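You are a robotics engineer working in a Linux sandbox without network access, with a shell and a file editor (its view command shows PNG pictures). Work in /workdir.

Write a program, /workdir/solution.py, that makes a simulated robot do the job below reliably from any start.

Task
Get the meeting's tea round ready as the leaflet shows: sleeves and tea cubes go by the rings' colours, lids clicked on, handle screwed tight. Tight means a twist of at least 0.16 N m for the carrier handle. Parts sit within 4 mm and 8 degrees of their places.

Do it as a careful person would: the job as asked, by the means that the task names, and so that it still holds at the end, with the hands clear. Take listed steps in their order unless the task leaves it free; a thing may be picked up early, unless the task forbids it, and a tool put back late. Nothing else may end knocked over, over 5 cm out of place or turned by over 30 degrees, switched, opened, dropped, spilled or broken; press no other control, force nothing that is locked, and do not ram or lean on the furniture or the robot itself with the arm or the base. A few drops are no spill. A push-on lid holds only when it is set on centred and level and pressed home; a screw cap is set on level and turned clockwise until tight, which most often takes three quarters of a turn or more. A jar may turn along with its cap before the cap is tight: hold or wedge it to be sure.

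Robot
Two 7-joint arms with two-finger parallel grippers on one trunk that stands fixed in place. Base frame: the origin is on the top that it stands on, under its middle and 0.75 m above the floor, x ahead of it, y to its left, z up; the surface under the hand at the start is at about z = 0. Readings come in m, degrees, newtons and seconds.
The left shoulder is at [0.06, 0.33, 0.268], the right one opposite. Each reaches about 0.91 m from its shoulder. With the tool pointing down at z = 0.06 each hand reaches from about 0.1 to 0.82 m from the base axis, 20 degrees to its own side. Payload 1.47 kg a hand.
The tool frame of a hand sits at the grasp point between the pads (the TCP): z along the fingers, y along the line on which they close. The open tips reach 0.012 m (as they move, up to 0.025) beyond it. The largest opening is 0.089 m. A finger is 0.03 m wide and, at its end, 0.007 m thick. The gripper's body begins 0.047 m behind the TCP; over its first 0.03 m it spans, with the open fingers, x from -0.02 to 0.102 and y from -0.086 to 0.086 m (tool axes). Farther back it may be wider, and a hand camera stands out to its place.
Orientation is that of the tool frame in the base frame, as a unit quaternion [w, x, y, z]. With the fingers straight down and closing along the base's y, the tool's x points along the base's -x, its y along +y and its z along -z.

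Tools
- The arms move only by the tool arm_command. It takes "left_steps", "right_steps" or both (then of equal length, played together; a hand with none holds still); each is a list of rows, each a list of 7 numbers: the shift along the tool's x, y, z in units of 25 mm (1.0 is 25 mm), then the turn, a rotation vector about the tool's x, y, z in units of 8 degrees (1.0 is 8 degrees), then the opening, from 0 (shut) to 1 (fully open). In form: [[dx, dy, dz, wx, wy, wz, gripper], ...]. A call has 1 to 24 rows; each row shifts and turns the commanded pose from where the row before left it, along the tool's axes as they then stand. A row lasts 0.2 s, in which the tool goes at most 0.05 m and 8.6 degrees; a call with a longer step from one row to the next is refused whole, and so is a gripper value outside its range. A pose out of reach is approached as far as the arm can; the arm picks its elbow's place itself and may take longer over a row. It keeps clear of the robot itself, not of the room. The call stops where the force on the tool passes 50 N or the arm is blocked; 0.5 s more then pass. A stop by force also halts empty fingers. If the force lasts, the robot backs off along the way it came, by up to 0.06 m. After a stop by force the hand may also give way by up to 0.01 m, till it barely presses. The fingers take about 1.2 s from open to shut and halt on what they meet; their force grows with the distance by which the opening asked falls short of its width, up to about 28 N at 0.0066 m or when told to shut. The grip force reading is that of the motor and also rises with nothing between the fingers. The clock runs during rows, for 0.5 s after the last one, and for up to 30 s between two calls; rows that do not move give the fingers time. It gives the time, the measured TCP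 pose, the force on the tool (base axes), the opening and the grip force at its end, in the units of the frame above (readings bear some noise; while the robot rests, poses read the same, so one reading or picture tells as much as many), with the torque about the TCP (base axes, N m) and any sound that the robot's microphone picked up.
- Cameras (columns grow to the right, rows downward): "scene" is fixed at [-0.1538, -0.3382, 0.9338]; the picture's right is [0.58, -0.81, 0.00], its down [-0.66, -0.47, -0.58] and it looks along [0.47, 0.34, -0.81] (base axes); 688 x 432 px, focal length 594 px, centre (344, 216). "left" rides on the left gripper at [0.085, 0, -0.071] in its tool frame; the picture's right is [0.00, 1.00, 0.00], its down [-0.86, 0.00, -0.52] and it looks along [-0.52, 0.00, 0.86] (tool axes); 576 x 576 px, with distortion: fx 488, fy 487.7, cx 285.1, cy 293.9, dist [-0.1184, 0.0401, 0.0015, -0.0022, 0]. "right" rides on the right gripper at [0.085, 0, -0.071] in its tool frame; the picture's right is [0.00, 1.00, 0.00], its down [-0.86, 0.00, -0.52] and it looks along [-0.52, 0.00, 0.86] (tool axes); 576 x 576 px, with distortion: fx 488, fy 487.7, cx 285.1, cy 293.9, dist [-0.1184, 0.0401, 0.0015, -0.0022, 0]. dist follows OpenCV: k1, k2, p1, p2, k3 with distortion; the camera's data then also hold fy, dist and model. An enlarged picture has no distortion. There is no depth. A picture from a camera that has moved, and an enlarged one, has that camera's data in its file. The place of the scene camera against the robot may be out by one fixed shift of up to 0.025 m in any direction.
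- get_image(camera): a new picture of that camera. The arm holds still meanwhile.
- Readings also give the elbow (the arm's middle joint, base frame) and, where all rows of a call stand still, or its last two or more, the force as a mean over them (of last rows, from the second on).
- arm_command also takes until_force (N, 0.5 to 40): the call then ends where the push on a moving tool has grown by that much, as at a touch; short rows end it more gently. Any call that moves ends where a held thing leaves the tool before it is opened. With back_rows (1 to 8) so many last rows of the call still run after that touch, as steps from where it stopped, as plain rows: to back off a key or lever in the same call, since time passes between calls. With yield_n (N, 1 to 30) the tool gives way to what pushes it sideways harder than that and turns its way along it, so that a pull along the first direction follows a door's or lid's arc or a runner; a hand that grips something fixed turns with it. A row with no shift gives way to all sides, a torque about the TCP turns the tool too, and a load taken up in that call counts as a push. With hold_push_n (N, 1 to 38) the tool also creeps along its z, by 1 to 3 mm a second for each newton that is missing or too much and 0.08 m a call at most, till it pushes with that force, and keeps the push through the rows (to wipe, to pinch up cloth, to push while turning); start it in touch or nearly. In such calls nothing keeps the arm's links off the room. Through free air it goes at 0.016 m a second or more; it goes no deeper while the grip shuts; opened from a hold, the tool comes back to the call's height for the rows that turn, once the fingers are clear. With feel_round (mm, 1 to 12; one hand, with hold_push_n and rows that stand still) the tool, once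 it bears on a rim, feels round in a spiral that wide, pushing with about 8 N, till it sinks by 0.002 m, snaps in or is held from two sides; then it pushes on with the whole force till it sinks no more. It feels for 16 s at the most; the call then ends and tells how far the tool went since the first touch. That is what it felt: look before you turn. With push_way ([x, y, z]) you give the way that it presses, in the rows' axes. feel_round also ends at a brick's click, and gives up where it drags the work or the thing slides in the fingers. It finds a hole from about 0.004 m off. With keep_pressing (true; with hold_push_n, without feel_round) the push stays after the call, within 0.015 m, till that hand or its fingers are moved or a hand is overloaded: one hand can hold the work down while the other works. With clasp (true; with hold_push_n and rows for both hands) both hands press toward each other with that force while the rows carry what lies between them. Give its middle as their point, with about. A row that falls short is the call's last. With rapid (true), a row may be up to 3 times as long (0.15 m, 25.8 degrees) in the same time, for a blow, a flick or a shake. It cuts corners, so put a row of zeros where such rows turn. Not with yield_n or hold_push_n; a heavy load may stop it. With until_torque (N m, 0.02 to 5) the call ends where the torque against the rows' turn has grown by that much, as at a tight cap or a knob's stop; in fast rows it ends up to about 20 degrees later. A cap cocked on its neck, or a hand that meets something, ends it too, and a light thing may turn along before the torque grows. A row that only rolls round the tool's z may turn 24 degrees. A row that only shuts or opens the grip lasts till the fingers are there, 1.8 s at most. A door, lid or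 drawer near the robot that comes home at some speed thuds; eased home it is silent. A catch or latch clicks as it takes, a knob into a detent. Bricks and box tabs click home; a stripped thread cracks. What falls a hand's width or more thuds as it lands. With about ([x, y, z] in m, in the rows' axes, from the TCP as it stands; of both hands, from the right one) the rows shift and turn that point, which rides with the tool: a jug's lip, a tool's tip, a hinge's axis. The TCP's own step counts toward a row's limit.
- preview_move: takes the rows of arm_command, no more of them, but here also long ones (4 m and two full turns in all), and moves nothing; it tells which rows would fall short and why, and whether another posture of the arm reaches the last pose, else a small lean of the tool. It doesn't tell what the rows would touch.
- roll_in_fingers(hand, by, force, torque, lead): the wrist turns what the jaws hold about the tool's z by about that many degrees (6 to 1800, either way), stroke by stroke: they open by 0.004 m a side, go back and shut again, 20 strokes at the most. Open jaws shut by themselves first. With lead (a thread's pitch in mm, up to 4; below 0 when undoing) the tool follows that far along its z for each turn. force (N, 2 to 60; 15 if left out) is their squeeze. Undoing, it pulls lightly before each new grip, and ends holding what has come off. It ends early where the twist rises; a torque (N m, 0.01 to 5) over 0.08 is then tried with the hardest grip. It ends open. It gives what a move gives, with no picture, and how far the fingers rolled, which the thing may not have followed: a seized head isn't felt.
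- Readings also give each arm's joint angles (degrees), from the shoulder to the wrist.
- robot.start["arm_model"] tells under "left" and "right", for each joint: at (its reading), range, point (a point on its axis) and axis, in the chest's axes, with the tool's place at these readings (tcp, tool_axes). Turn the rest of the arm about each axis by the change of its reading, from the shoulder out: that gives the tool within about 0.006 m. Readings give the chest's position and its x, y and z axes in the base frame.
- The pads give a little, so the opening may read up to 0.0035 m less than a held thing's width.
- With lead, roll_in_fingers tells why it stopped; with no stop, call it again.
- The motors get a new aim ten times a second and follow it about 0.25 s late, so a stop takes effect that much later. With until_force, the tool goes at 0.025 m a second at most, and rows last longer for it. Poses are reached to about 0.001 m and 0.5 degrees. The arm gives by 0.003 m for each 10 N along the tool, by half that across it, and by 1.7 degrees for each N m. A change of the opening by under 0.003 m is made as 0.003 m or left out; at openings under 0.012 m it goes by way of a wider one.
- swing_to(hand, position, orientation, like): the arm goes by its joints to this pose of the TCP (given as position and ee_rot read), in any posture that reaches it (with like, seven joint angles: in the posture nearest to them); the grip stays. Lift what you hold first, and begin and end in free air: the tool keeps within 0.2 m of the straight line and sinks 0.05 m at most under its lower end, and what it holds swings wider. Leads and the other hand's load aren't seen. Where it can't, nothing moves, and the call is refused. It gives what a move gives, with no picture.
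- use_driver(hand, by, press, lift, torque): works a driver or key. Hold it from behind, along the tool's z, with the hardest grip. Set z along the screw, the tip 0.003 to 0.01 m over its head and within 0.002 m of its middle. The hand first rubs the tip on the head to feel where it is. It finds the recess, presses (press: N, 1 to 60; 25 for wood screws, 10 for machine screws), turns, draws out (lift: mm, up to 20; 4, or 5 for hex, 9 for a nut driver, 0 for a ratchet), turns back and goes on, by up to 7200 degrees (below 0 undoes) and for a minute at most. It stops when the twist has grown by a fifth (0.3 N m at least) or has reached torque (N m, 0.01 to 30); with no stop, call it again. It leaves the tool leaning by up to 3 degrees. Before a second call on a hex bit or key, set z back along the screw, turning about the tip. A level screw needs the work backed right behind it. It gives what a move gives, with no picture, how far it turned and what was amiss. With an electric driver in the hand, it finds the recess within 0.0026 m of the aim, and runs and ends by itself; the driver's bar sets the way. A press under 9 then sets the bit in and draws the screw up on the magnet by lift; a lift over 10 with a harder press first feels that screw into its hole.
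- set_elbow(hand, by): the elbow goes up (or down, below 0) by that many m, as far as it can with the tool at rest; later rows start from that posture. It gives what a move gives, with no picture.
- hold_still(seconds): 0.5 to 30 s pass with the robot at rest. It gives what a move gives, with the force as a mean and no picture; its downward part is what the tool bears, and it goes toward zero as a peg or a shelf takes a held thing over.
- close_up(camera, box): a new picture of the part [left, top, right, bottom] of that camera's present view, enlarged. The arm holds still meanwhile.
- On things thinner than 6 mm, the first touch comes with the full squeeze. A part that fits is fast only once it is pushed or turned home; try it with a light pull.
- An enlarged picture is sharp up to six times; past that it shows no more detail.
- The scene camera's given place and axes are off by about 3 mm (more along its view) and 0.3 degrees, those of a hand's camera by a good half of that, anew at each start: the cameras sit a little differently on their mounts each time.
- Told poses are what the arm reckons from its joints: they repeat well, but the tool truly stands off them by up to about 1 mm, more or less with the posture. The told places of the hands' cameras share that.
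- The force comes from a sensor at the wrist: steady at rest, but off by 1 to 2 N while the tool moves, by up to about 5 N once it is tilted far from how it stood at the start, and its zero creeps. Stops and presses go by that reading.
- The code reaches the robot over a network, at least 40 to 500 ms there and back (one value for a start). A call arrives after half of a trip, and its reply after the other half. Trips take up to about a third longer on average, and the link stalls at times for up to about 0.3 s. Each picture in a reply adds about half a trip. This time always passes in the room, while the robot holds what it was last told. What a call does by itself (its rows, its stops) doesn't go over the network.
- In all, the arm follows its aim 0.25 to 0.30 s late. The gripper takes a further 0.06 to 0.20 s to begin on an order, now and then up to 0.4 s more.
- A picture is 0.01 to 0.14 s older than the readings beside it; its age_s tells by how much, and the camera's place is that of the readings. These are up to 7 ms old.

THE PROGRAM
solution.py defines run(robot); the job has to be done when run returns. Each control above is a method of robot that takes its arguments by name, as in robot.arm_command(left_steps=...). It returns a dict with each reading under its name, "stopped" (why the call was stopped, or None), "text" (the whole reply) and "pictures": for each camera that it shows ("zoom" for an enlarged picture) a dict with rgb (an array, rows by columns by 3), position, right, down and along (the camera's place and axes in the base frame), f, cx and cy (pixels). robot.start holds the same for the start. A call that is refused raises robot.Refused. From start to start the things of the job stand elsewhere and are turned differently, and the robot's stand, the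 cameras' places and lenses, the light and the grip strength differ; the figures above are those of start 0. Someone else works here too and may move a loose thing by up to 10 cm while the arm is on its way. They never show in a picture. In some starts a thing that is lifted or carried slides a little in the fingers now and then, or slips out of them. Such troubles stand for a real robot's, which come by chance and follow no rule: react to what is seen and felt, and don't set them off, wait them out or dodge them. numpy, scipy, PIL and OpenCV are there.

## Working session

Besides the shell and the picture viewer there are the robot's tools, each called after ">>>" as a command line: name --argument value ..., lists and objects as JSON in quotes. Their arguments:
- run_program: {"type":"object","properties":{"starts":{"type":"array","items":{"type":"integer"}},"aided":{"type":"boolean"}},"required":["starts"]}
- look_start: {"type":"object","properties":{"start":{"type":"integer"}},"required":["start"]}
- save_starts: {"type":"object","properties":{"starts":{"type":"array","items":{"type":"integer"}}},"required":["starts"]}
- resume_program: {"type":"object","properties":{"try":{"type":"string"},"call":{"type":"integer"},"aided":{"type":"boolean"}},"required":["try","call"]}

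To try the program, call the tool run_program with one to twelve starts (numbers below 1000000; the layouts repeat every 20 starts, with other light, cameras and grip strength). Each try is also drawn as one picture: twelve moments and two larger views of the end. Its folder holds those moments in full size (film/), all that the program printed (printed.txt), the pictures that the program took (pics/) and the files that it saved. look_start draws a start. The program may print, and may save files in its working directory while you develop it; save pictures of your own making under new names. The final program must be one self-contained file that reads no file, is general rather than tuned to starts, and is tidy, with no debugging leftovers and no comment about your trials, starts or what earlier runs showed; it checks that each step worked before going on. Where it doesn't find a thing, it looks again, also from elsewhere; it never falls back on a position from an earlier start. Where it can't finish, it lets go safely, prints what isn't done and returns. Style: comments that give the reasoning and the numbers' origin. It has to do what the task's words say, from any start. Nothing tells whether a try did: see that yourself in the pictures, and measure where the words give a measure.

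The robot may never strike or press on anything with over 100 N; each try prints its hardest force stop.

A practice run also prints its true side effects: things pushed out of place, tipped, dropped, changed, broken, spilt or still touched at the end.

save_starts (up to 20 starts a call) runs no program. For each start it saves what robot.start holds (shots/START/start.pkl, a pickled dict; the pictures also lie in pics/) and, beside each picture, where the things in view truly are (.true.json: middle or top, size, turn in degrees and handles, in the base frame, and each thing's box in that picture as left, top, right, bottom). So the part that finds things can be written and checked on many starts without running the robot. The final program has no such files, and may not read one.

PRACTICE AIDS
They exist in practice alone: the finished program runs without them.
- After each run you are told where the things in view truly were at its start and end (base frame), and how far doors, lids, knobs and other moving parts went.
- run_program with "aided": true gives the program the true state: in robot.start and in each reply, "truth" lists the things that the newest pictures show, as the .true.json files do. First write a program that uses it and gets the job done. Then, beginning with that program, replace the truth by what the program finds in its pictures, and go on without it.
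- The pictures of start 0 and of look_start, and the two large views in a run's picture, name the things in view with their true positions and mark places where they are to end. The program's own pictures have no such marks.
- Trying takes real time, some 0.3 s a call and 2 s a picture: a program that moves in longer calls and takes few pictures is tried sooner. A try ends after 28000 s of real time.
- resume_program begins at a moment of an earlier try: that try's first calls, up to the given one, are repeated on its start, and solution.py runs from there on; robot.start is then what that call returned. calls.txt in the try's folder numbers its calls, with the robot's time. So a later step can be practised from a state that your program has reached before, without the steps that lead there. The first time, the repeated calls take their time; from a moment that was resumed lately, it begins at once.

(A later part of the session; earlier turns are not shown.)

```bash
cd /workdir && cat src/e_hand.py src/f_bench.py src/g_plan.py
```

```text
# --------------------------------------------------------------------------------------- a hand

FULL_OPENING = 0.0888
DOWN = np.diag([1.0, -1.0, -1.0])       # the tool with its fingers down and its camera toward +x
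CAMERA = np.array([85, 0, -71]) * MM    # in the tool frame; it looks 31 degrees toward the fingers


def pointing(yaw, pitch=0.0):
    """The tool's axes with the camera on the side `yaw` and the fingers pitched toward that side."""
    return turn(Z, yaw) @ DOWN @ turn(Y, pitch)


class Slipped(Exception):
    """The thing that was held has left the fingers."""


class Hand:
    """One arm with its gripper and camera. `T`, `opening` and the rest are the latest readings."""

    def __init__(self, robot, side):
        self.robot, self.side, self.sign = robot, side, 1 if side == "left" else -1
        model = robot.start["arm_model"][side]
        chest = pose(robot.start["chest position"], np.array(robot.start["chest axes"]).T)
        self.rest_angles, self.ranges = np.array(model["at"]), np.array(model["range"])
        self.points, self.axes = apply(chest, model["point"]), unit(np.array(model["axis"]) @ chest[:3, :3].T)
        self.rest = chest @ pose(model["tcp"], Rotation.from_matrix(np.array(model["tool_axes"]).T).as_matrix())
        self.base = self.points[0] * (1, 1, 0)
        self.mount, self.gains = np.eye(4), np.ones(3)
        self.heard = ""             # the sounds since this was last cleared
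        self.note(robot.start)
        self.asked, self.gripping = self.opening, False

    def note(self, reply):
        w, *xyz = reply[f"{self.side}_ee_rot"]
        self.T = pose(reply[f"{self.side}_position"], Rotation.from_quat([*xyz, w]).as_matrix())
        self.opening = reply[f"{self.side}_width"]
        self.force = np.array(reply[f"{self.side}_force"])
        self.joints = np.array(reply[f"{self.side}_joint angles"])
        self.stop = reply.get("stopped") or ""
        self.heard += reply.get("heard") or ""
        return reply

    # Kinematics

    def forward(self, joints):
        """The tool's pose, and a point on each joint's axis with that axis."""
        moved, points, axes = np.eye(4), [], []
        for point, axis, angle in zip(self.points, self.axes, np.radians(joints - self.rest_angles)):
            points.append(apply(moved, point))
            axes.append(moved[:3, :3] @ axis)
            R = from_rotvec(axis * angle)
            moved = moved @ pose(point - R @ point, R)
        return moved @ self.rest, np.array(points), np.array(axes)

    def roll(self, T):
        """Which side the camera is on, counted from straight away from the arm's base. The last
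        joint ends just short of +-180 degrees of it."""
        upright = turn_onto(T[:3, 2], -Z) @ T[:3, 0]
        return wrap(heading(upright) - heading(T[:3, 3] - self.base))

    def posture(self, T, spare=4.0):
        """Joint angles, elbow up, that put the tool at T with degrees to spare; None if none do."""
        joints = np.array([-self.sign * heading(T[:3, 3] - self.base), 0, 0, 120, 0, 60, self.sign * self.roll(T)])
        low, high = self.ranges[:, 0] + spare, self.ranges[:, 1] - spare
        for _ in range(30):
            now, points, axes = self.forward(joints)
            # A quarter of a metre, about the hand's length, weighs turns against shifts.
            error = np.r_[T[:3, 3] - now[:3, 3], 0.25 * cv2.Rodrigues(T[:3, :3] @ now[:3, :3].T)[0][:, 0]]
            if length(error) < 1 * MM:
                return joints
            J = np.vstack([np.cross(axes, now[:3, 3] - points).T, 0.25 * axes.T])
            for _ in range(2):
                step = np.degrees(J.T @ np.linalg.solve(J @ J.T + 1e-4 * np.eye(6), error))
                J[:, ((joints <= low) & (step < 0)) | ((joints >= high) & (step > 0))] = 0
            joints = np.clip(joints + step * min(1, 25 / max(np.abs(step).max(), 1e-9)), low, high)
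        return None

    def way(self, start, goal, pace=0.04):
        """Poses from start to goal, each a row apart: straight, but bent round the arm's own base,
        and rolling the way that keeps the last joint in its range."""
        ends = start, goal
        leans = [rotvec(turn_onto(-Z, T[:3, 2])) for T in ends]
        rolls = [self.roll(T) for T in ends]
        nearest = min(0.24, *(length((T[:3, 3] - self.base)[:2]) for T in ends))

        def at(share):
            p = start[:3, 3] + share * (goal[:3, 3] - start[:3, 3]) - self.base
            p[:2] *= max(1, nearest / length(p[:2]))
            yaw = heading(p) + rolls[0] + share * (rolls[1] - rolls[0])
            return pose(self.base + p, from_rotvec(leans[0] + share * (leans[1] - leans[0])) @ pointing(yaw))

        count = 1
        while True:
            poses = [at(k / count) for k in range(count + 1)]
            steps = [inverse(a) @ b for a, b in zip(poses, poses[1:])]
            longest = max(max(length(s[:3, 3]) / pace, np.degrees(length(rotvec(s[:3, :3]))) / 8.2) for s in steps)
            if longest <= 1:
                return poses[1:]
            count = max(count + 1, int(count * longest))

    # Moves

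    def rows(self, poses):
        steps = [inverse(a) @ b for a, b in zip([self.T] + poses, poses)]
        return [[*map(float, step[:3, 3] / (25 * MM)), *map(float, np.degrees(rotvec(step[:3, :3])) / 8),
                 float(np.clip(self.asked / FULL_OPENING, 0, 1))] for step in steps]

    def command(self, poses, **options):
        """Run through the poses. A grip asks for 4 mm less than the thing's width at least, so
        fingers that come within 1.5 mm of what was asked hold nothing."""
        self.note(self.robot.arm_command(**{f"{self.side}_steps": self.rows(poses)}, **options))
        if self.gripping and self.opening < self.asked + 1.5 * MM:
            self.gripping = False
            raise Slipped

    def can_follow(self, goals):
        """Whether the arm can go through these goals from where it is, by its own reckoning."""
        poses = []
        for start, goal in zip([self.T] + goals, goals):
            poses += self.way(start, goal)[::-1][::4][:5][::-1]
        return "every row is in reach" in self.robot.preview_move(**{f"{self.side}_steps": self.rows(poses[:24])})["text"]

    def move(self, goal, pace=0.04, **options):
        """Go to the goal; False if a touch or a block stopped the hand on the way."""
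        for _ in range(12):
            poses = self.way(self.T, goal, pace)
            self.command(poses[:24], **options)
            if "left the tool" in self.stop:
                self.command(2 * [self.T])      # the fingers get the time to show whether that is so
            elif self.stop or len(poses) <= 24:
                return not self.stop
        return False

    def settle(self, goal):
        """Go to the goal, then trim off the millimetre by which a move may miss."""
        for _ in range(4):
            self.command(self.way(self.T, goal)[:22] + 2 * [goal])
            miss = inverse(self.T) @ goal
            if length(miss[:3, 3]) < 0.35 * MM and np.degrees(length(rotvec(miss[:3, :3]))) < 0.3:
                return

    def press(self, force, **options):
        """Push along the fingers for a good second."""
        self.command(6 * [self.T], hold_push_n=force, **options)

    def set_opening(self, opening, gripping=False):
        self.asked, self.gripping = opening, False
        self.command(2 * [self.T])
        if self.stop:
            self.command(2 * [self.T])
        self.gripping = gripping

    def swing(self, T):
        """Go to T by the joints, into the usual posture. Only high up in free air."""
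        x, y, z, w = map(float, Rotation.from_matrix(T[:3, :3]).as_quat())
        joints = self.posture(T)
        like = {} if joints is None else {"like": joints.tolist()}
        self.note(self.robot.swing_to(hand=self.side, position=T[:3, 3].tolist(), orientation=[w, x, y, z], **like))

    def look(self):
        """A picture, taken once the arm has come to rest."""
        self.note(self.robot.hold_still(seconds=0.5))
        picture = self.robot.get_image(camera=self.side)["pictures"][self.side]
        return View(picture, self.T, self.opening, self.mount, self.gains)


# ------------------------------------------------------------------------------------ the bench

class Unfinished(Exception):
    """The job can't be carried on."""


# In the carrier's frame as first found: the leaflet, whose foot stands 135 mm behind the stud and
# which leans back by 29 degrees, and free spots on the mat. In the base frame: the trunk's foot.
LEAFLET = Block((0, -215, 0), (4, 215, 320)), pose((0.135, 0, -CARRIER_TOP), turn(Y, 29))
MAT_SPOTS = [(x, side * y, MAT_TOP - CARRIER_TOP) for x in (-0.11, -0.04, 0.03) for y in (0.19, 0.26, 0.33)
             for side in (-1, 1)]
TRUNK = [(Block((0, -52, 0), (80, 52, 110)), np.eye(4)), (Block((0, -30, 110), (30, 30, 280)), np.eye(4))]

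# Where a camera is held to look straight down: x, y out from the carrier to the hand's side, and
# the height. From 0.44 m it takes in 0.5 m across. The first four cover the hand's half.
LOOKOUTS = [(0.40, 0.12, 0.44), (0.42, 0.34, 0.44), (0.24, 0.32, 0.44), (0.20, 0.08, 0.44),
            (0.36, -0.03, 0.37), (0.31, 0.22, 0.37), (0.33, 0.46, 0.40), (0.20, -0.04, 0.40), (0.22, 0.50, 0.44)]

# Pictures bear out a thing that is there by 0.6 or more, and an empty place by 0.35 or less.
SEEN, GONE = 0.5, 0.35


class Bench:
    """What is known of the table, the ways to bring that up to date, and safe travel over it."""

    def __init__(self, robot):
        self.hands = [Hand(robot, "left"), Hand(robot, "right")]
        self.working = set(self.hands)      # the hands that are over the table
        self.carrier = self.home = None     # the carrier's pose now, and as first found
        self.fixtures = list(TRUNK)
        self.held = None
        self.things = ([Thing("cup", None) for _ in range(4)] + [Thing("sleeve", c) for c in RING_COLOURS]
                       + [Thing("card", "orange"), Thing("handle", None)]
                       + [Thing("cube", c) for c in RING_COLOURS] + [Thing("lid", None) for _ in range(4)])

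    def bodies(self, *but):
        """All that stands on the table, as (shape, pose)."""
        standing = [t for t in self.things if not t.lost and t is not self.held and t not in but]
        return [(CARRIER, self.carrier)] + self.fixtures + [(t.shape, t.T) for t in standing]

    def occluders(self, *but):
        return [(shape, T) for shape, T in self.bodies(*but) if shape is not HOLDER]

    def cloud(self, *but):
        return np.vstack([apply(T, shape.skin) for shape, T in self.bodies(*but)])

    def move_carrier(self, T):
        for thing in self.things:
            if thing.place is not None:
                thing.T = T @ inverse(self.carrier) @ thing.T
        self.carrier = T

    # Travel

    def use(self, hand):
        """Only one hand works at a time. The other waits high up beside its own shoulder."""
        for other in self.working - {hand}:
            self.rise(other)
            other.swing(pose((0.25, other.sign * 0.58, 0.32), pointing(other.sign * 20)))
        self.working = {hand} - {None}

    def rise(self, hand):
        """Straight up to where a swing, which may sink by 0.05 m, clears the standing handle."""
        if hand.T[2, 3] < 0.28:
            hand.move(shifted(hand.T, (0.3 - hand.T[2, 3]) * Z))

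    def route(self, hand, start, goal, opening, load=None, but=()):
        """Goals that lead up, across and down, with 18 mm of air under the hand and its load
        (points in the tool frame) and about as much beside them."""
        def cells(points):
            return tuple(np.clip(points[:, :2] / (6 * MM) + 170, 0, 339).astype(int).T)

        heights = np.full((340, 340), MAT_TOP, np.float32)
        cloud = self.cloud(*but)
        np.maximum.at(heights, cells(cloud), cloud[:, 2])
        heights = cv2.dilate(heights, np.ones((5, 5), np.uint8))
        points = np.vstack([Block(low / MM, high / MM).skin for low, high in gripper_boxes(opening)[[0, 1, 4, 5, 10, 12]]]
                           + ([] if load is None else [load]))
        needed = 0
        for T in [start] + hand.way(start, goal, 0.015):
            world = apply(T, points)
            under = heights[cells(world)]
            needed = max(needed, T[2, 3] + (under + 18 * MM - world[:, 2]).max())
        up, down = ([shifted(T, (needed - T[2, 3]) * Z)] * int(needed > T[2, 3] + 2 * MM) for T in (start, goal))
        return up + down + [goal]

    def travel(self, hand, goal, load=None):
        self.use(hand)
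        for leg in self.route(hand, hand.T, goal, max(hand.asked, hand.opening), load):
            if not hand.move(leg):
                raise Unfinished(f"the {hand.side} hand was stopped on its way ({hand.stop})")

    # Looking

    def look_down(self, hand, x, y, height):
        """A picture straight down from a lookout; None if the arm can't get there."""
        self.use(hand)
        self.rise(hand)
        middle = 0 if self.home is None else self.home[1, 3]
        R = pointing(-hand.sign * 90, 31)
        try:
            hand.swing(pose(np.array([x, middle + hand.sign * y, height]) - R @ CAMERA, R))
        except hand.robot.Refused:
            return None
        return hand.look()

    def find_carrier(self, hands):
        for lookout, hand in itertools.product(LOOKOUTS, hands):
            view = self.look_down(hand, *lookout)
            found = view and find_carrier(view)
            if found is not None:
                return found
        raise Unfinished("the carrier was not found")

    def calibrate(self, hand):
        """Look at the carrier from four sides, for the camera's mount and colour cast."""
        self.use(hand)
        views = []
        for roll in (-130, -45, 45, 130):
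            R = pointing(heading(self.carrier[:3, 3] - hand.base) + hand.sign * roll)
            hand.swing(pose(self.carrier[:3, 3] * (1, 1, 0) + 0.03 * R[:, 0] + 0.21 * Z, R))
            views.append(hand.look())
        hand.mount, self.carrier = calibrate(views, self.carrier)
        hand.gains = white_balance(views, self.carrier)
        for view in views:
            view.adjust(hand.mount, hand.gains)
        return [ring_colour(views, self.carrier, well) for well in CARRIER.WELLS]

    def survey(self):
        """Find the carrier, calibrate both cameras on it and find the parts. Gives the rings' colours."""
        self.carrier = self.home = self.find_carrier(self.hands)
        self.fixtures.append((LEAFLET[0], self.home @ LEAFLET[1]))
        views = []
        for hand in self.hands:
            rings = self.calibrate(hand)
            views += [self.look_down(hand, *lookout) for lookout in LOOKOUTS[:4]]
        if set(rings) != set(RING_COLOURS):
            raise Unfinished("the rings' colours were not made out")
        self.search([view for view in views if view])
        return rings

    def search(self, views):
        """Look for all the lost things in these pictures."""
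        for name in dict.fromkeys(t.name for t in self.things if t.lost):
            lost = [t for t in self.things if t.lost and t.name == name]
            # Two things can't share a place: none lies nearer to a middle than the thing's own flank.
            room = {"lid": 20, "cup": 15, "sleeve": 15}.get(lost[0].kind, 4) * MM
            cloud = self.cloud()

            def allowed(point):
                x, y, _ = apply(inverse(self.home), point)
                return point[0] > 0.03 and x < 0.14 and abs(y) < 0.56 and np.hypot(*(cloud - point)[:, :2].T).min() > room

            for thing, (_, T) in zip(lost, search(views, lost[0], self.occluders(), allowed)):
                thing.T, thing.lost = T, False
                if thing.kind == "card" and tilt(T) < 20:
                    self.fixtures.append((HOLDER, pose(T[:3, 3] * (1, 1, 0) + MAT_TOP * Z, turn(Z, heading(T[:3, 0])))))

    def find(self, thing):
        """Look for a lost thing from one lookout after another, starting near where it last was."""
        last = self.carrier[:3, 3] if thing.T is None else thing.middle

        def distance(hand, x, y, _):
            return length(last[:2] - (x, self.home[1, 3] + hand.sign * y))

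        views = []
        for spot in sorted(((hand, *lookout) for hand in self.hands for lookout in LOOKOUTS), key=lambda s: distance(*s)):
            view = self.look_down(*spot)
            if view:
                views = [view] + views[:1]
                self.review(view)
                self.search(views)
                if not thing.lost:
                    return
        raise Unfinished(f"the {thing.name} was not found")

    def review(self, view, *but):
        """Mark the loose things as lost that this picture should show well and doesn't."""
        for thing in self.things:
            if thing.lost or thing.place is not None or thing is self.held or thing in but:
                continue
            others = self.occluders(thing)
            if view.sees(apply(thing.T, thing.shape.skin), others).mean() > 0.8:
                if judge([view], thing, thing.T, others) < SEEN:
                    thing.lost = best_pose([view], thing, nearby(thing), others, 6 * MM)[0] < GONE

    def inspect(self, view, thing, starts, reach=6 * MM):
        """Take the thing's pose from a close picture. If it isn't there, False; it is then lost,
        unless the picture shows where it has been moved to."""
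        score, T = best_pose([view], thing, starts, self.occluders(thing), reach)
        thing.lost = score < SEEN
        if thing.lost:
            self.search([view])
            return False
        thing.T = T
        return True


def nearby(thing):
    """Poses from which to fit a thing that was seen from afar: its tilt may be well off."""
    if thing.kind == "cube":
        return [thing.T] + cube_poses(thing.middle)
    if tilt(thing.T) > 40:
        return [thing.T]
    level = levelled(thing.T, thing.middle)
    return [thing.T, level] + [turned(level, turn_onto(Z, up), thing.middle) for up in leaning(10)]


# -------------------------------------------------------------------------------- choosing a grip

class Grip:
    """How a kind of thing is taken, in mm: its width between the pads, the opening asked for, the
    height on it at which the pads meet it and how far the finger tips reach past that. A thing
    that is pinched by its wall has that wall's radius, and the fingers slant as the wall does."""

    def __init__(self, width, squeeze, height, depth, wall=0):
        self.width, self.squeeze, self.height, self.depth = width * MM, squeeze * MM, height * MM, depth * MM
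        self.wall, self.slant = wall * MM, 7 if wall else 0


# Sleeves and cups dent when squeezed across, so they are pinched by the wall. The tips stay clear
# of the carrier's face (sleeve) and of the sleeve (cup). A cube hangs low in the fingers, to have
# less far to fall. On a lid the tips end a millimetre over its flange, so that they bear on it,
# right over the cup's rim, when it is pressed on.
GRIPS = {"sleeve": Grip(6, 0, 28, 15, wall=27.4), "cup": Grip(7, 0, 60, 12, wall=27.3), "cube": Grip(24, 19, 12, 7),
         "lid": Grip(52, 46, 17, 9), "card": Grip(4, 0, 46, 18), "handle": Grip(32, 0, 111, 8)}
SHAFT_GRIPS = [Grip(18, 0, height, 8) for height in (55, 40, 68)]

HOVER = 70 * MM     # from this far back along the fingers the camera has the thing in its middle


class Plan:
    """A hand, its tool's pose in the thing's frame, how wide it comes, and where the thing goes."""

    def __init__(self, hand, grip, hold):
        self.hand, self.grip, self.hold = hand, grip, hold
        self.opening = self.goal = None


def holds(thing, steepest):
    """Ways to hold the thing, as (grip, tool pose in its frame, cost), with the fingers pitched
    against its axis by `steepest` degrees at most."""
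    lying = tilt(thing.T) > 45
    grips = SHAFT_GRIPS if thing.kind == "handle" and lying else [GRIPS[thing.kind]]
    # Counted from the side from which the pads close along a level line.
    first = heading(thing.T[2, :3])
    sides = {"cube": (0, 90, 180, 270), "card": (90, 270)}.get(thing.kind, first + np.arange(0, 360, 180 if lying else 15))
    pitches = [p for p in ((30, 38, 45, 52, 60) if lying else (0, 12, 20, 30)) if p <= steepest]
    for (rank, grip), side, pitch, share in itertools.product(enumerate(grips), sides, pitches, (1, 0.6, 0.3)):
        for forward, wall in itertools.product({-pitch, pitch}, (-1, 1) if grip.wall else (0,)):
            if share == 1 or pitch > 0:
                met = pose(grip.height * Z, pointing(side)) @ pose(wall * grip.wall * Y, turn(X, wall * grip.slant))
                back = tip_reach(grip.width) - share * grip.depth
                yield grip, met @ pose(R=turn(Y, forward)) @ pose(-back * Z), 0.5 * rank + 3 * (1 - share) + pitch / 30


def strain(hand, T):
    """How awkward a tool pose is for the arm; infinite where it is plainly out of reach. The
    wrist, 0.25 m behind the TCP, works between 0.17 and 0.7 m from the arm's base, and the robot
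    keeps it 0.18 m from the other arm's."""
    lean, roll = angle_between(T[:3, 2], -Z), abs(hand.roll(T))
    wrist = T[:3, 3] - 0.25 * T[:3, 2]
    out, across = length((wrist - hand.base)[:2]), length((wrist - hand.base * (1, -1, 1))[:2])
    if lean > 65 or roll > 155 or not 0.17 < out < 0.70 or across < 0.18:
        return np.inf
    return lean / 12 + (roll / 130) ** 2 + max(0, 0.22 - min(out, across)) / 0.03 + max(0, out - 0.5) / 0.15


def swept(opening):
    """The gripper's boxes, drawn out along the way by which it comes and goes."""
    return gripper_boxes(opening) - np.array([HOVER * Z, 0 * Z])


def crowding(T, grip, opening, cloud, floor):
    """How close the hand at T comes to other things; infinite where it would touch them or the floor."""
    heights = apply(T, corners(gripper_boxes(grip.width)))[:, 2]
    room = gap(swept(opening), apply(inverse(T), cloud))
    if room < 1.5 * MM or heights[:32].min() < floor + 2 * MM or heights[32:].min() < MAT_TOP + 8 * MM:
        return np.inf
    return max(0, 12 - room / MM) ** 2 / 20


def arm_is_clear(hand, T, cloud):
    """Whether the arm has a posture for T that keeps elbow and wrist, 50 mm thick, off everything."""
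    joints = hand.posture(T)
    if joints is None:
        return False
    return all(p[2] > 0.12 and np.linalg.norm(cloud - p, axis=1).min() > 0.075 for p in hand.forward(joints)[1][3:])


def choose(bench, thing, goals, steepest, receivers=()):
    """The easiest plan that takes the thing from where it is to one of the goals; None if none does.

    receivers: what the thing is put into, which the fingers come close to in any case.
    """
    cloud, goal_cloud = bench.cloud(thing), bench.cloud(thing, *receivers)
    floor = np.clip(lowest(thing.shape, thing.T), 0, MAT_TOP)
    known = {}

    def reaching(plan):
        hand, T = plan.hand, thing.T @ plan.hold
        tried = sum(angle_between(S[:3, 1], T[:3, 1]) % 160 < 20 for S in thing.tries)
        return strain(hand, T) + abs(hand.roll(T) - hand.roll(hand.T)) / 400 + 0.6 * (hand not in bench.working) + tried

    def taking(plan):
        """The pads must be the first to touch. They come with 7 mm of air on either side of the
        thing, or 4 where neighbours are in the way."""
        grip, own = plan.grip, apply(inverse(plan.hold), thing.shape.skin)
        cost, plan.opening = min((crowding(thing.T @ plan.hold, grip, grip.width + air, cloud, floor) + extra, grip.width + air)
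                                 for air, extra in ((14 * MM, 0), (8 * MM, 1.5)))
        clear = min(gap(gripper_boxes(grip.width + 4 * MM), own), gap(swept(plan.opening), own)) > 0.3 * MM
        return cost if clear else np.inf

    def at_goal(plan, goal):
        hand, T = plan.hand, goal @ plan.hold
        key = hand.side, np.round(T * 40).astype(int).tobytes()
        if key not in known:
            known[key] = strain(hand, T)
            if known[key] < np.inf:
                known[key] += crowding(T, plan.grip, plan.grip.width + 10 * MM, goal_cloud, MAT_TOP)
        return known[key] + abs(hand.roll(T) - hand.roll(thing.T @ plan.hold)) / 400

    def setting_down(plan):
        costs = [at_goal(plan, goal) for goal in goals]
        plan.goal = goals[int(np.argmin(costs))]
        return min(costs)

    def feasible(plan):
        hand, grasp, release = plan.hand, thing.T @ plan.hold, plan.goal @ plan.hold
        if not (arm_is_clear(hand, grasp, cloud) and arm_is_clear(hand, release, cloud)):
            return False
        bench.use(hand)
        return hand.can_follow([grasp @ pose(-HOVER * Z), grasp, shifted(grasp, 0.08 * Z), shifted(release, 0.05 * Z), release])

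    # The costs are added stage by stage, always for the plan that is cheapest so far, which
    # spares most plans the slow stages. One that proves infeasible puts its like further back.
    stages = [reaching, taking, setting_down]
    plans, costs = zip(*((Plan(hand, grip, hold), cost) for grip, hold, cost in holds(thing, steepest) for hand in bench.hands))
    costs, stage, refusals = np.array(costs), np.zeros(len(plans), int), 0
    while costs.min() < np.inf and refusals < 40:
        k = int(np.argmin(costs))
        if stage[k] < len(stages):
            costs[k] += stages[stage[k]](plans[k])
            stage[k] += 1
        elif feasible(plans[k]):
            return plans[k]
        else:
            costs += [0.5 * (p.hand is plans[k].hand and p.hold[:3, 2] @ plans[k].hold[:3, 2] > 0.97) for p in plans]
            costs[k] = np.inf
            refusals += 1
    return None
```

```bash
cd /workdir && cat dev/trace.py dev/build.sh; ls dev; cat dev/resume.txt 2>/dev/null
```

```text
# ---- dev tracing (not part of the solution)
import time as _time, pickle as _pickle, functools as _ft, os as _os, json as _json
_S={'truth':None,'clock':0,'t0':_time.time(),'pic':0,'call':0,'prev':0}
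def mm(v): return np.round(np.asarray(v)*1000,1).tolist()
def P(*a):
    with open('trace.txt','a') as f: print(f"{_S['clock']:4.0f}",*a,file=f)
_NAME={'sleeve':'sleeve','cup':'small tea cup','cube':'cube','lid':'lid','card':'card','handle':'handle'}
def _tr(thing,T=None):
    T=thing.T if T is None else T
    if T is None: return ''
    m=apply(T,thing.shape.middle); s=f"@{np.round(m*1000).astype(int).tolist()} t{tilt(T):.0f}"
    c=[(length(np.array(u['centre'])-m),u) for u in _S['truth'] or [] if _NAME[thing.kind] in u['name'] and (thing.colour not in RING_COLOURS or thing.colour in u['name'])]
    if c:
        d,u=min(c,key=lambda a:a[0])
        if d<.04 or thing.kind not in('lid',):
            s+=f" err{mm(m-np.array(u['centre']))} tt{u['tilt']}"
            if thing.kind in('cube','card','lid'): s+=f" yaw{wrap(heading(T[:3,0])-u['yaw']+90,{'cube':90,'card':180,'lid':360}[thing.kind]):.0f}"
    return s.replace(', ',',')
class _Robot:
    def __init__(s,r,n=0): s._r=r; s.start=r.start; s.Refused=r.Refused; s.n=n
    def __getattr__(s,name):
        f=getattr(s._r,name)
        def g(**k):
            s.n+=1
            try: r=f(**k)
            except s._r.Refused as e: P('REFUSED',name,str(e)[:150]); raise
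            _S['clock']=r.get('clock',_S['clock']); _S['call']=s.n
            if name=='get_image': _S['truth']=r.get('truth'); _S['pic']=s.n
            if name=='preview_move' and 'every row' not in r['text']: _S['prev']+=1; _S['why']=r['text'].split(': ')[-1][:40]
            h=k.get('hand') or ('left' if 'left_steps' in k else 'right')
            st=(r.get('stopped') or '').split(';')[0].split('): ')[-1]
            if name=='roll_in_fingers' or r.get('heard') or 'feel_round' in k or 'hold_push_n' in k or (st and 'as was asked' not in st):
                P(f"   #{s.n} {name.replace('arm_command','')}",*[f'{a}={b}' for a,b in k.items() if 'steps' not in a and a!='hand'],'|',st[:70],*[f'{a}={b}' for a,b in r.items() if a in('heard','fingers rolled','strokes') or 'went since' in a],mm(r[h+'_position']),'w',mm(r[h+'_width']),'F',r[h+'_force'],'M',r[h+'_moment'][2])
            return r
        return g
def _wrap(owner,name,after,before=None):
    f=getattr(owner,name) if owner else globals()[name]
    @_ft.wraps(f)
    def g(*a,**k):
        if before: before(*a,**k)
        t=_time.process_time(); r=f(*a,**k); _S['cpu']=_time.process_time()-t; after(r,*a,**k); return r
    setattr(owner,name,g) if owner else globals().__setitem__(name,g)
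def _bp(r,views,thing,*a,**k):
    if _S.pop('insp',None): P(f"  inspect#{_S['pic']}",thing.name,f"{r[0]:.2f}",_tr(thing,r[1]),'' if r[0]>=SEEN else 'LOST')
def _sup(r,*a,**k): _S['sups']=(_S.get('sups',[])+[round(float(r[0]),2)])[-6:]
_wrap(None,'best_pose',_bp); _wrap(None,'support',_sup)
_wrap(Bench,'inspect',lambda *a,**k:None,lambda *a,**k:_S.__setitem__('insp',1))
def _search(r,b,views,*a,**k):
    new=[t for t in _S['lost'] if not t.lost]
    P(f"search#{_S['pic']} cpu{_S['cpu']:.0f} found",[t.name+_tr(t) for t in new] if len(new)<6 else len(new),'missing',[t.name for t in b.things if t.lost])
_wrap(Bench,'search',_search,lambda b,*a,**k:_S.__setitem__('lost',[x for x in b.things if x.lost]))
def _rev(r,b,*a):
    for t in b.things:
        if t.lost and t not in _S['was']: P(f"  review#{_S['pic']} LOST",t.name,_tr(t))
_wrap(Bench,'review',_rev,lambda b,*a:_S.__setitem__('was',[x for x in b.things if x.lost]))
def _ch(r,b,t,goals,*a,**k):
    x=f"refused{_S['prev']} ({_S['why']})" if _S['prev'] else ''; _S['prev']=0
    if r is None: P('plan',t.name,'NONE',f"cpu{_S['cpu']:.1f}",x); return
    G=t.T@r.hold; Rr=r.goal@r.hold
    P('plan',t.name,r.hand.side,f"lean{angle_between(G[:3,2],-Z):.0f}/{angle_between(Rr[:3,2],-Z):.0f} roll{r.hand.roll(G):.0f}/{r.hand.roll(Rr):.0f} open{r.opening*1000:.0f} goal{np.round(r.goal[:2,3]*1000).astype(int).tolist()} cpu{_S['cpu']:.1f}",x)
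_wrap(None,'choose',_ch)
_wrap(Job,'look_at_load',lambda r,j,t,p:P(f"  load#{_S['pic']}",t.name,max(_S['sups']),_tr(t),'w',mm(p.hand.opening),'moved',mm(inverse(p.hold)[:3,3]-_S['h0'])),lambda j,t,p:(_S.__setitem__('h0',inverse(p.hold)[:3,3]),_S.__setitem__('sups',[])))
_wrap(Job,'aim',lambda r,j,t,*a:P('  aim',mm(r[:2,3]),'carrier',mm(j.bench.carrier[:2,3]),f"{heading(j.bench.carrier[:3,0]):.1f}",_S['sups'][-1]))
_wrap(Job,'touch_down',lambda r,j,p,*a:P('  touch',mm(r),'at',mm((p.hand.T@inverse(p.hold))[:2,3]),'F',p.hand.force.tolist(),'stop' if p.hand.stop else ''))
_wrap(Job,'put',lambda r,j,t,p,place,*a:P('  =>',t.name,'OK' if r else 'FAILED',f"{misplaced(t,j.bench.carrier@place):.2f}"))
_wrap(Job,'take',lambda r,j,t,*a:None if r else P('  take FAILED',t.name))
_wrap(Bench,'calibrate',lambda r,b,h:P('calib',h.side,mm(h.mount[:3,3]),mm(b.carrier[:3,3])))
def _look(v,h,*a,**k):
    with open('looks.pkl','ab') as f: _pickle.dump(dict(call=_S['pic'],side=h.side,T=h.T,opening=h.opening,mount=h.mount,gains=h.gains,truth=_S['truth']),f)
_wrap(Hand,'look',_look)
_G=globals()
class _Pk(_pickle.Pickler):
    def persistent_id(s,o):
        if isinstance(o,_Robot): return 'robot'
        if isinstance(o,type) and _G.get(o.__name__) is o: return o.__name__
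        if isinstance(o,(Round,Block,Carrier)):
            for k,v in _G.items():
                if v is o: return k
class _Un(_pickle.Unpickler):
    def persistent_load(s,k): return _S['robot'] if k=='robot' else _G[k]
def _save(j,t,*a):
    _os.makedirs('states',exist_ok=True)
    with open(f"states/{_S['call']}.pkl",'wb') as f: _Pk(f).dump(j)
    P('bring',t.name,'call',_S['call'])
_wrap(Job,'bring',lambda *a:None,_save)
_run=run
def run(robot):
    global Job
    try:
        if 'arm_model' in robot.start and robot.start.get('clock',0)<1: _run(_Robot(robot))
        else:
            path=open('/workdir/dev/resume.txt').read().strip(); n=int(_os.path.basename(path)[:-4])
            _S['robot']=_Robot(robot,n); _S['call']=n
            job=_Un(open(path,'rb')).load(); cls=Job; Job=lambda r:job
            for t in job.bench.things: t.failures=0
            _run(_S['robot'])
    except Exception:
        import traceback; P(traceback.format_exc()); raise
    finally:
        import resource
        P(f"END real{_time.time()-_S['t0']:.0f} cpu{_time.process_time():.0f} mem{resource.getrusage(resource.RUSAGE_SELF).ru_maxrss//1024}")
#!/bin/bash
# dev/build.sh [extra files...]  -> solution.py
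cd /workdir; cat src/[a-z]_*.py "$@" > solution.py; python3 -c "import ast;ast.parse(open('/workdir/solution.py').read())"; wc -l solution.py
base.py
build.sh
c1.py
c2.py
c3.py
c4.py
c5.py
c6.py
c7.py
d1.py
e1.py
e2.py
e3.py
e4.py
e5.py
ed.py
k1.py
lg.py
m0.png
m1.py
m12.png
m16.png
m2.py
m3.py
m4.png
m8.png
mont.py
mounts.pkl
names.py
pics.py
pr.sh
sheet.py
t.pkl
t1.py
t2.py
t3.py
t4.py
t5.py
tr.py
trace.py
u.py
v.png
v.py
x0.py
x1.py
x2.py
x3.py
```

>>> run_program --starts '[0,1,4,7]' --aided true

```text
start 0: the program crashed; ended at 730 s after 493 calls; force stops 0; side effects: none; picture: runs/015_start0/film.png
truly, at the start (base frame, m): green cup sleeve middle [0.357, 0.21, 0.022], turned -90.0 degrees; small tea cup middle [0.452, 0.305, 0.038], turned -90.0 degrees; green tea cube middle [0.288, -0.171, 0.02], turned 130.0 degrees; red cup sleeve middle [0.452, -0.11, 0.022], turned -90.0 degrees; small tea cup middle [0.237, -0.317, 0.038], turned 61.0 degrees; red tea cube middle [0.21, 0.183, 0.02], turned -133.0 degrees; yellow cup sleeve middle [0.357, -0.11, 0.022], turned -90.0 degrees; small tea cup middle [0.357, 0.305, 0.038], turned -90.0 degrees; yellow tea cube middle [0.247, 0.338, 0.02], turned 25.0 degrees; blue cup sleeve middle [0.452, 0.21, 0.022], turned -90.0 degrees; small tea cup middle [0.439, -0.192, 0.038], turned 75.0 degrees; blue tea cube middle [0.229, -0.119, 0.02], turned 124.0 degrees; room card middle [0.222, 0.1, 0.031], turned -90.0 degrees; cup lid middle [0.452, 0.4, 0.017], turned -90.0 degrees; cup lid middle [0.482, -0.305, 0.017], turned 180.0 degrees; cup lid middle [0.345, 0.388, 0.017], turned -179.0 degrees
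truly, at the end (base frame, m): green cup sleeve middle [0.431, 0.097, 0.044], turned -91.0 degrees; small tea cup middle [0.431, 0.097, 0.044], turned -120.0 degrees; red cup sleeve middle [0.431, 0.002, 0.044], turned -75.0 degrees; yellow cup sleeve middle [0.335, 0.097, 0.044], turned -63.0 degrees; blue cup sleeve middle [0.335, 0.001, 0.044], turned -89.0 degrees; small tea cup middle [0.431, 0.003, 0.044], turned 91.0 degrees; room card middle [0.282, 0.05, 0.059], turned -90.0 degrees; cup lid middle [0.431, 0.097, 0.078], turned -92.0 degrees; cup lid middle [0.431, 0.003, 0.078], turned -140.0 degrees; cup lid middle [0.335, 0.097, 0.078], turned -88.0 degrees; cup lid middle [0.335, 0.002, 0.078], turned -91.0 degrees; carrier handle middle [0.24, 0.029, 0.023], turned -24.0 degrees; cup carrier middle [0.376, 0.05, 0.029], turned -90.0 degrees; grey work board middle [0.347, 0.05, 0.01], turned -90.0 degrees; tea towel middle [0.446, 0.765, 0.003], its own corners [[0.32, 0.865, 0.001], [0.319, 0.859, 0.003], [0.327, 0.86, 0.004], [0.33, 0.863, 0.007]], 26% lying open
Traceback (most recent call last):
  File "solution.py", line 1695, in run
    if 'arm_model' in robot.start and robot.start.get('clock',0)<1: _run(_Robot(robot))
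                                                                    ~~~~^^^^^^^^^^^^^^^
  File "solution.py", line 1600, in run
    job.run()
    ~~~~~~~^^
  File "solution.py", line 1325, in run
    self.step([thing for thing in self.bench.things if thing.kind == kind])
    ~~~~~~~~~^^^^^^^^^^^^^^^^^^^^^^^^^^^^^^^^^^^^^^^^^^^^^^^^^^^^^^^^^^^^^^
  File "solution.py", line 1341, in step
    done = self.bring(thing, self.place_for(thing, things))
  File "solution.py", line 1646, in g
    t=_time.process_time(); r=f(*a,**k); _S['cpu']=_time.process_time()-t; after(r,*a,**k); return r
                              ~^^^^^^^^
  File "solution.py", line 1367, in bring
    chosen = self.take(thing, plan)
  File "solution.py", line 1646, in g
    t=_time.process_time(); r=f(*a,**k); _S['cpu']=_time.process_time()-t; after(r,*a,**k); return r
                              ~^^^^^^^^
  File "solution.py", line 1395, in take
    chosen = self.hover(thing, plan)
  File "solution.py", line 1385, in hover
    chosen = plan()
  File "solution.py", line 1365, in plan
    return choose(bench, thing, goals, STEEPEST[thing.kind], receivers) or choose(bench, thing, self.free_spots(thing), 90)
           ~~~~~~^^^^^^^^^^^^^^^^^^^^^^^^^^^^^^^^^^^^^^^^^^^^^^^^^^^^^^
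  File "solution.py", line 1646, in g
    t=_time.process_time(); r=f(*a,**k); _S['cpu']=_time.process_time()-t; after(r,*a,**k); return r
                              ~^^^^^^^^
  File "solution.py", line 1279, in choose
    plans, costs = zip(*((Plan(hand, grip, hold), cost) for grip, hold, cost in holds(thing, steepest) for hand in bench.hands))
    ^^^^^^^^^^^^
ValueError: not enough values to unpack (expected 2, got 0)

start 1: the program ran to its end; ended at 777 s after 513 calls; force stops 0; side effects: none; picture: runs/015_start1/film.png
truly, at the start (base frame, m): green cup sleeve middle [0.357, 0.26, 0.022], turned -90.0 degrees; small tea cup middle [0.452, 0.355, 0.038], turned -90.0 degrees; green tea cube middle [0.265, -0.193, 0.02], turned -13.0 degrees; red cup sleeve middle [0.452, -0.06, 0.022], turned -90.0 degrees; small tea cup middle [0.501, -0.161, 0.038], turned -171.0 degrees; red tea cube middle [0.243, 0.244, 0.02], turned -178.0 degrees; yellow cup sleeve middle [0.357, -0.06, 0.022], turned -90.0 degrees; small tea cup middle [0.356, 0.364, 0.038], turned -90.0 degrees; yellow tea cube middle [0.271, 0.4, 0.02], turned -19.0 degrees; blue cup sleeve middle [0.452, 0.26, 0.022], turned -90.0 degrees; small tea cup middle [0.357, -0.155, 0.038], turned -90.0 degrees; blue tea cube middle [0.243, -0.016, 0.02], turned 75.0 degrees; room card middle [0.222, 0.15, 0.031], turned -90.0 degrees; cup lid middle [0.484, 0.454, 0.017], turned -21.0 degrees; cup lid middle [0.508, -0.254, 0.015], turned 107.0 degrees; cup lid middle [0.316, 0.481, 0.017], turned -23.0 degrees
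truly, at the end (base frame, m): green cup sleeve middle [0.431, 0.148, 0.044], turned -60.0 degrees; red cup sleeve middle [0.43, 0.052, 0.044], turned -47.0 degrees; small tea cup middle [0.43, 0.053, 0.044], turned -141.0 degrees; yellow cup sleeve middle [0.335, 0.148, 0.044], turned -133.0 degrees; small tea cup middle [0.335, 0.148, 0.044], turned -134.0 degrees; blue cup sleeve middle [0.335, 0.052, 0.044], turned -118.0 degrees; small tea cup middle [0.334, 0.053, 0.044], turned -74.0 degrees; room card middle [0.222, 0.15, 0.031], turned -90.0 degrees; cup lid middle [0.43, 0.053, 0.078], turned -92.0 degrees; cup lid middle [0.335, 0.148, 0.078], turned -91.0 degrees; cup lid middle [0.334, 0.053, 0.078], turned -92.0 degrees; carrier handle middle [0.197, 0.044, 0.019], turned -134.0 degrees; wireless charging pad middle [0.36, -0.525, 0.005], turned -90.0 degrees; mobile phone middle [0.35, -0.665, 0.004], turned -6.0 degrees; charging pad cord middle [0.5, -0.607, 0.002]; tea towel middle [0.446, 0.815, 0.003], its own corners [[0.32, 0.915, 0.001], [0.319, 0.909, 0.003], [0.327, 0.91, 0.004], [0.33, 0.913, 0.007]], 26% lying open
Not finished: the card was not found.

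start 4: the program ran to its end; ended at 813 s after 539 calls; force stops 0; side effects: none; picture: runs/015_start4/film.png
truly, at the start (base frame, m): green cup sleeve middle [0.357, 0.16, 0.022], turned -90.0 degrees; small tea cup middle [0.496, 0.254, 0.038], turned -1.0 degrees; green tea cube middle [0.272, -0.284, 0.02], turned 12.0 degrees; red cup sleeve middle [0.452, -0.16, 0.022], turned -90.0 degrees; small tea cup middle [0.468, -0.277, 0.038], turned -127.0 degrees; red tea cube middle [0.179, 0.131, 0.016], turned -16.0 degrees; yellow cup sleeve middle [0.357, -0.16, 0.022], turned -90.0 degrees; small tea cup middle [0.357, 0.255, 0.038], turned -90.0 degrees; yellow tea cube middle [0.206, 0.212, 0.02], turned 90.0 degrees; blue cup sleeve middle [0.452, 0.16, 0.022], turned -90.0 degrees; small tea cup middle [0.337, -0.284, 0.038], turned 92.0 degrees; blue tea cube middle [0.177, -0.131, 0.016], turned 160.0 degrees; room card middle [0.222, 0.05, 0.031], turned -90.0 degrees; cup lid middle [0.461, 0.394, 0.017], turned 127.0 degrees; cup lid middle [0.451, -0.381, 0.017], turned 151.0 degrees; cup lid middle [0.348, 0.393, 0.017], turned -43.0 degrees
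truly, at the end (base frame, m): green cup sleeve middle [0.431, 0.047, 0.044], turned -104.0 degrees; red cup sleeve middle [0.431, -0.048, 0.044], turned -75.0 degrees; yellow cup sleeve middle [0.335, 0.047, 0.044], turned -76.0 degrees; blue cup sleeve middle [0.335, -0.047, 0.044], turned -119.0 degrees; room card middle [0.222, 0.05, 0.031], turned -90.0 degrees; cup lid middle [0.431, 0.048, 0.078], turned -90.0 degrees; cup lid middle [0.431, -0.048, 0.078], turned -87.0 degrees; cup lid middle [0.335, 0.047, 0.078], turned -92.0 degrees; cup lid middle [0.335, -0.047, 0.078], turned -94.0 degrees; carrier handle middle [0.2, -0.027, 0.019], turned 130.0 degrees; wireless charging pad middle [0.36, -0.625, 0.005], turned -90.0 degrees; tea towel middle [0.446, 0.715, 0.003], its own corners [[0.32, 0.815, 0.001], [0.319, 0.809, 0.003], [0.327, 0.81, 0.004], [0.33, 0.813, 0.007]], 26% lying open; charging pad cord middle [0.5, -0.707, 0.002]
Not finished: the card was not found.

start 7: the program ran to its end; ended at 981 s after 491 calls; force stops 0; side effects: none; picture: runs/015_start7/film.png
truly, at the start (base frame, m): green cup sleeve middle [0.361, 0.237, 0.022], turned -59.0 degrees; small tea cup middle [0.452, 0.305, 0.038], turned -90.0 degrees; green tea cube middle [0.231, -0.2, 0.02], turned -152.0 degrees; red cup sleeve middle [0.452, -0.11, 0.022], turned -90.0 degrees; small tea cup middle [0.247, -0.297, 0.038], turned 175.0 degrees; red tea cube middle [0.286, 0.243, 0.02], turned 139.0 degrees; yellow cup sleeve middle [0.362, -0.165, 0.022], turned 106.0 degrees; small tea cup middle [0.178, 0.365, 0.035], turned -98.0 degrees; yellow tea cube middle [0.262, 0.351, 0.02], turned -143.0 degrees; blue cup sleeve middle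 [0.452, 0.21, 0.022], turned -90.0 degrees; small tea cup middle [0.18, -0.12, 0.036], turned 105.0 degrees; blue tea cube middle [0.272, -0.154, 0.02], turned 163.0 degrees; room card middle [0.222, 0.1, 0.031], turned -90.0 degrees; cup lid middle [0.513, 0.419, 0.015], turned -122.0 degrees; cup lid middle [0.509, -0.358, 0.013], turned -160.0 degrees; cup lid middle [0.357, 0.4, 0.017], turned -90.0 degrees
truly, at the end (base frame, m): green cup sleeve middle [0.431, 0.098, 0.044], turned -43.0 degrees; red cup sleeve middle [0.43, 0.003, 0.044], turned -95.0 degrees; small tea cup middle [0.43, 0.003, 0.044], turned 180.0 degrees; red tea cube middle [0.429, -0.001, 0.031], turned 103.0 degrees; yellow cup sleeve middle [0.335, 0.098, 0.044], turned 137.0 degrees; small tea cup middle [0.335, 0.098, 0.044], turned -154.0 degrees; blue cup sleeve middle [0.335, 0.003, 0.044], turned -121.0 degrees; small tea cup middle [0.335, 0.003, 0.044], turned 132.0 degrees; blue tea cube middle [0.335, 0.003, 0.031], turned 178.0 degrees; room card middle [0.282, 0.05, 0.059], turned -90.0 degrees; cup lid middle [0.431, 0.098, 0.078], turned -91.0 degrees; cup lid middle [0.43, 0.003, 0.078], turned -98.0 degrees; cup lid middle [0.335, 0.098, 0.078], turned -88.0 degrees; cup lid middle [0.335, 0.003, 0.078], turned -91.0 degrees; carrier handle middle [0.382, 0.05, 0.1], turned -102.0 degrees; wireless charging pad middle [0.36, -0.575, 0.005], turned -90.0 degrees
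```

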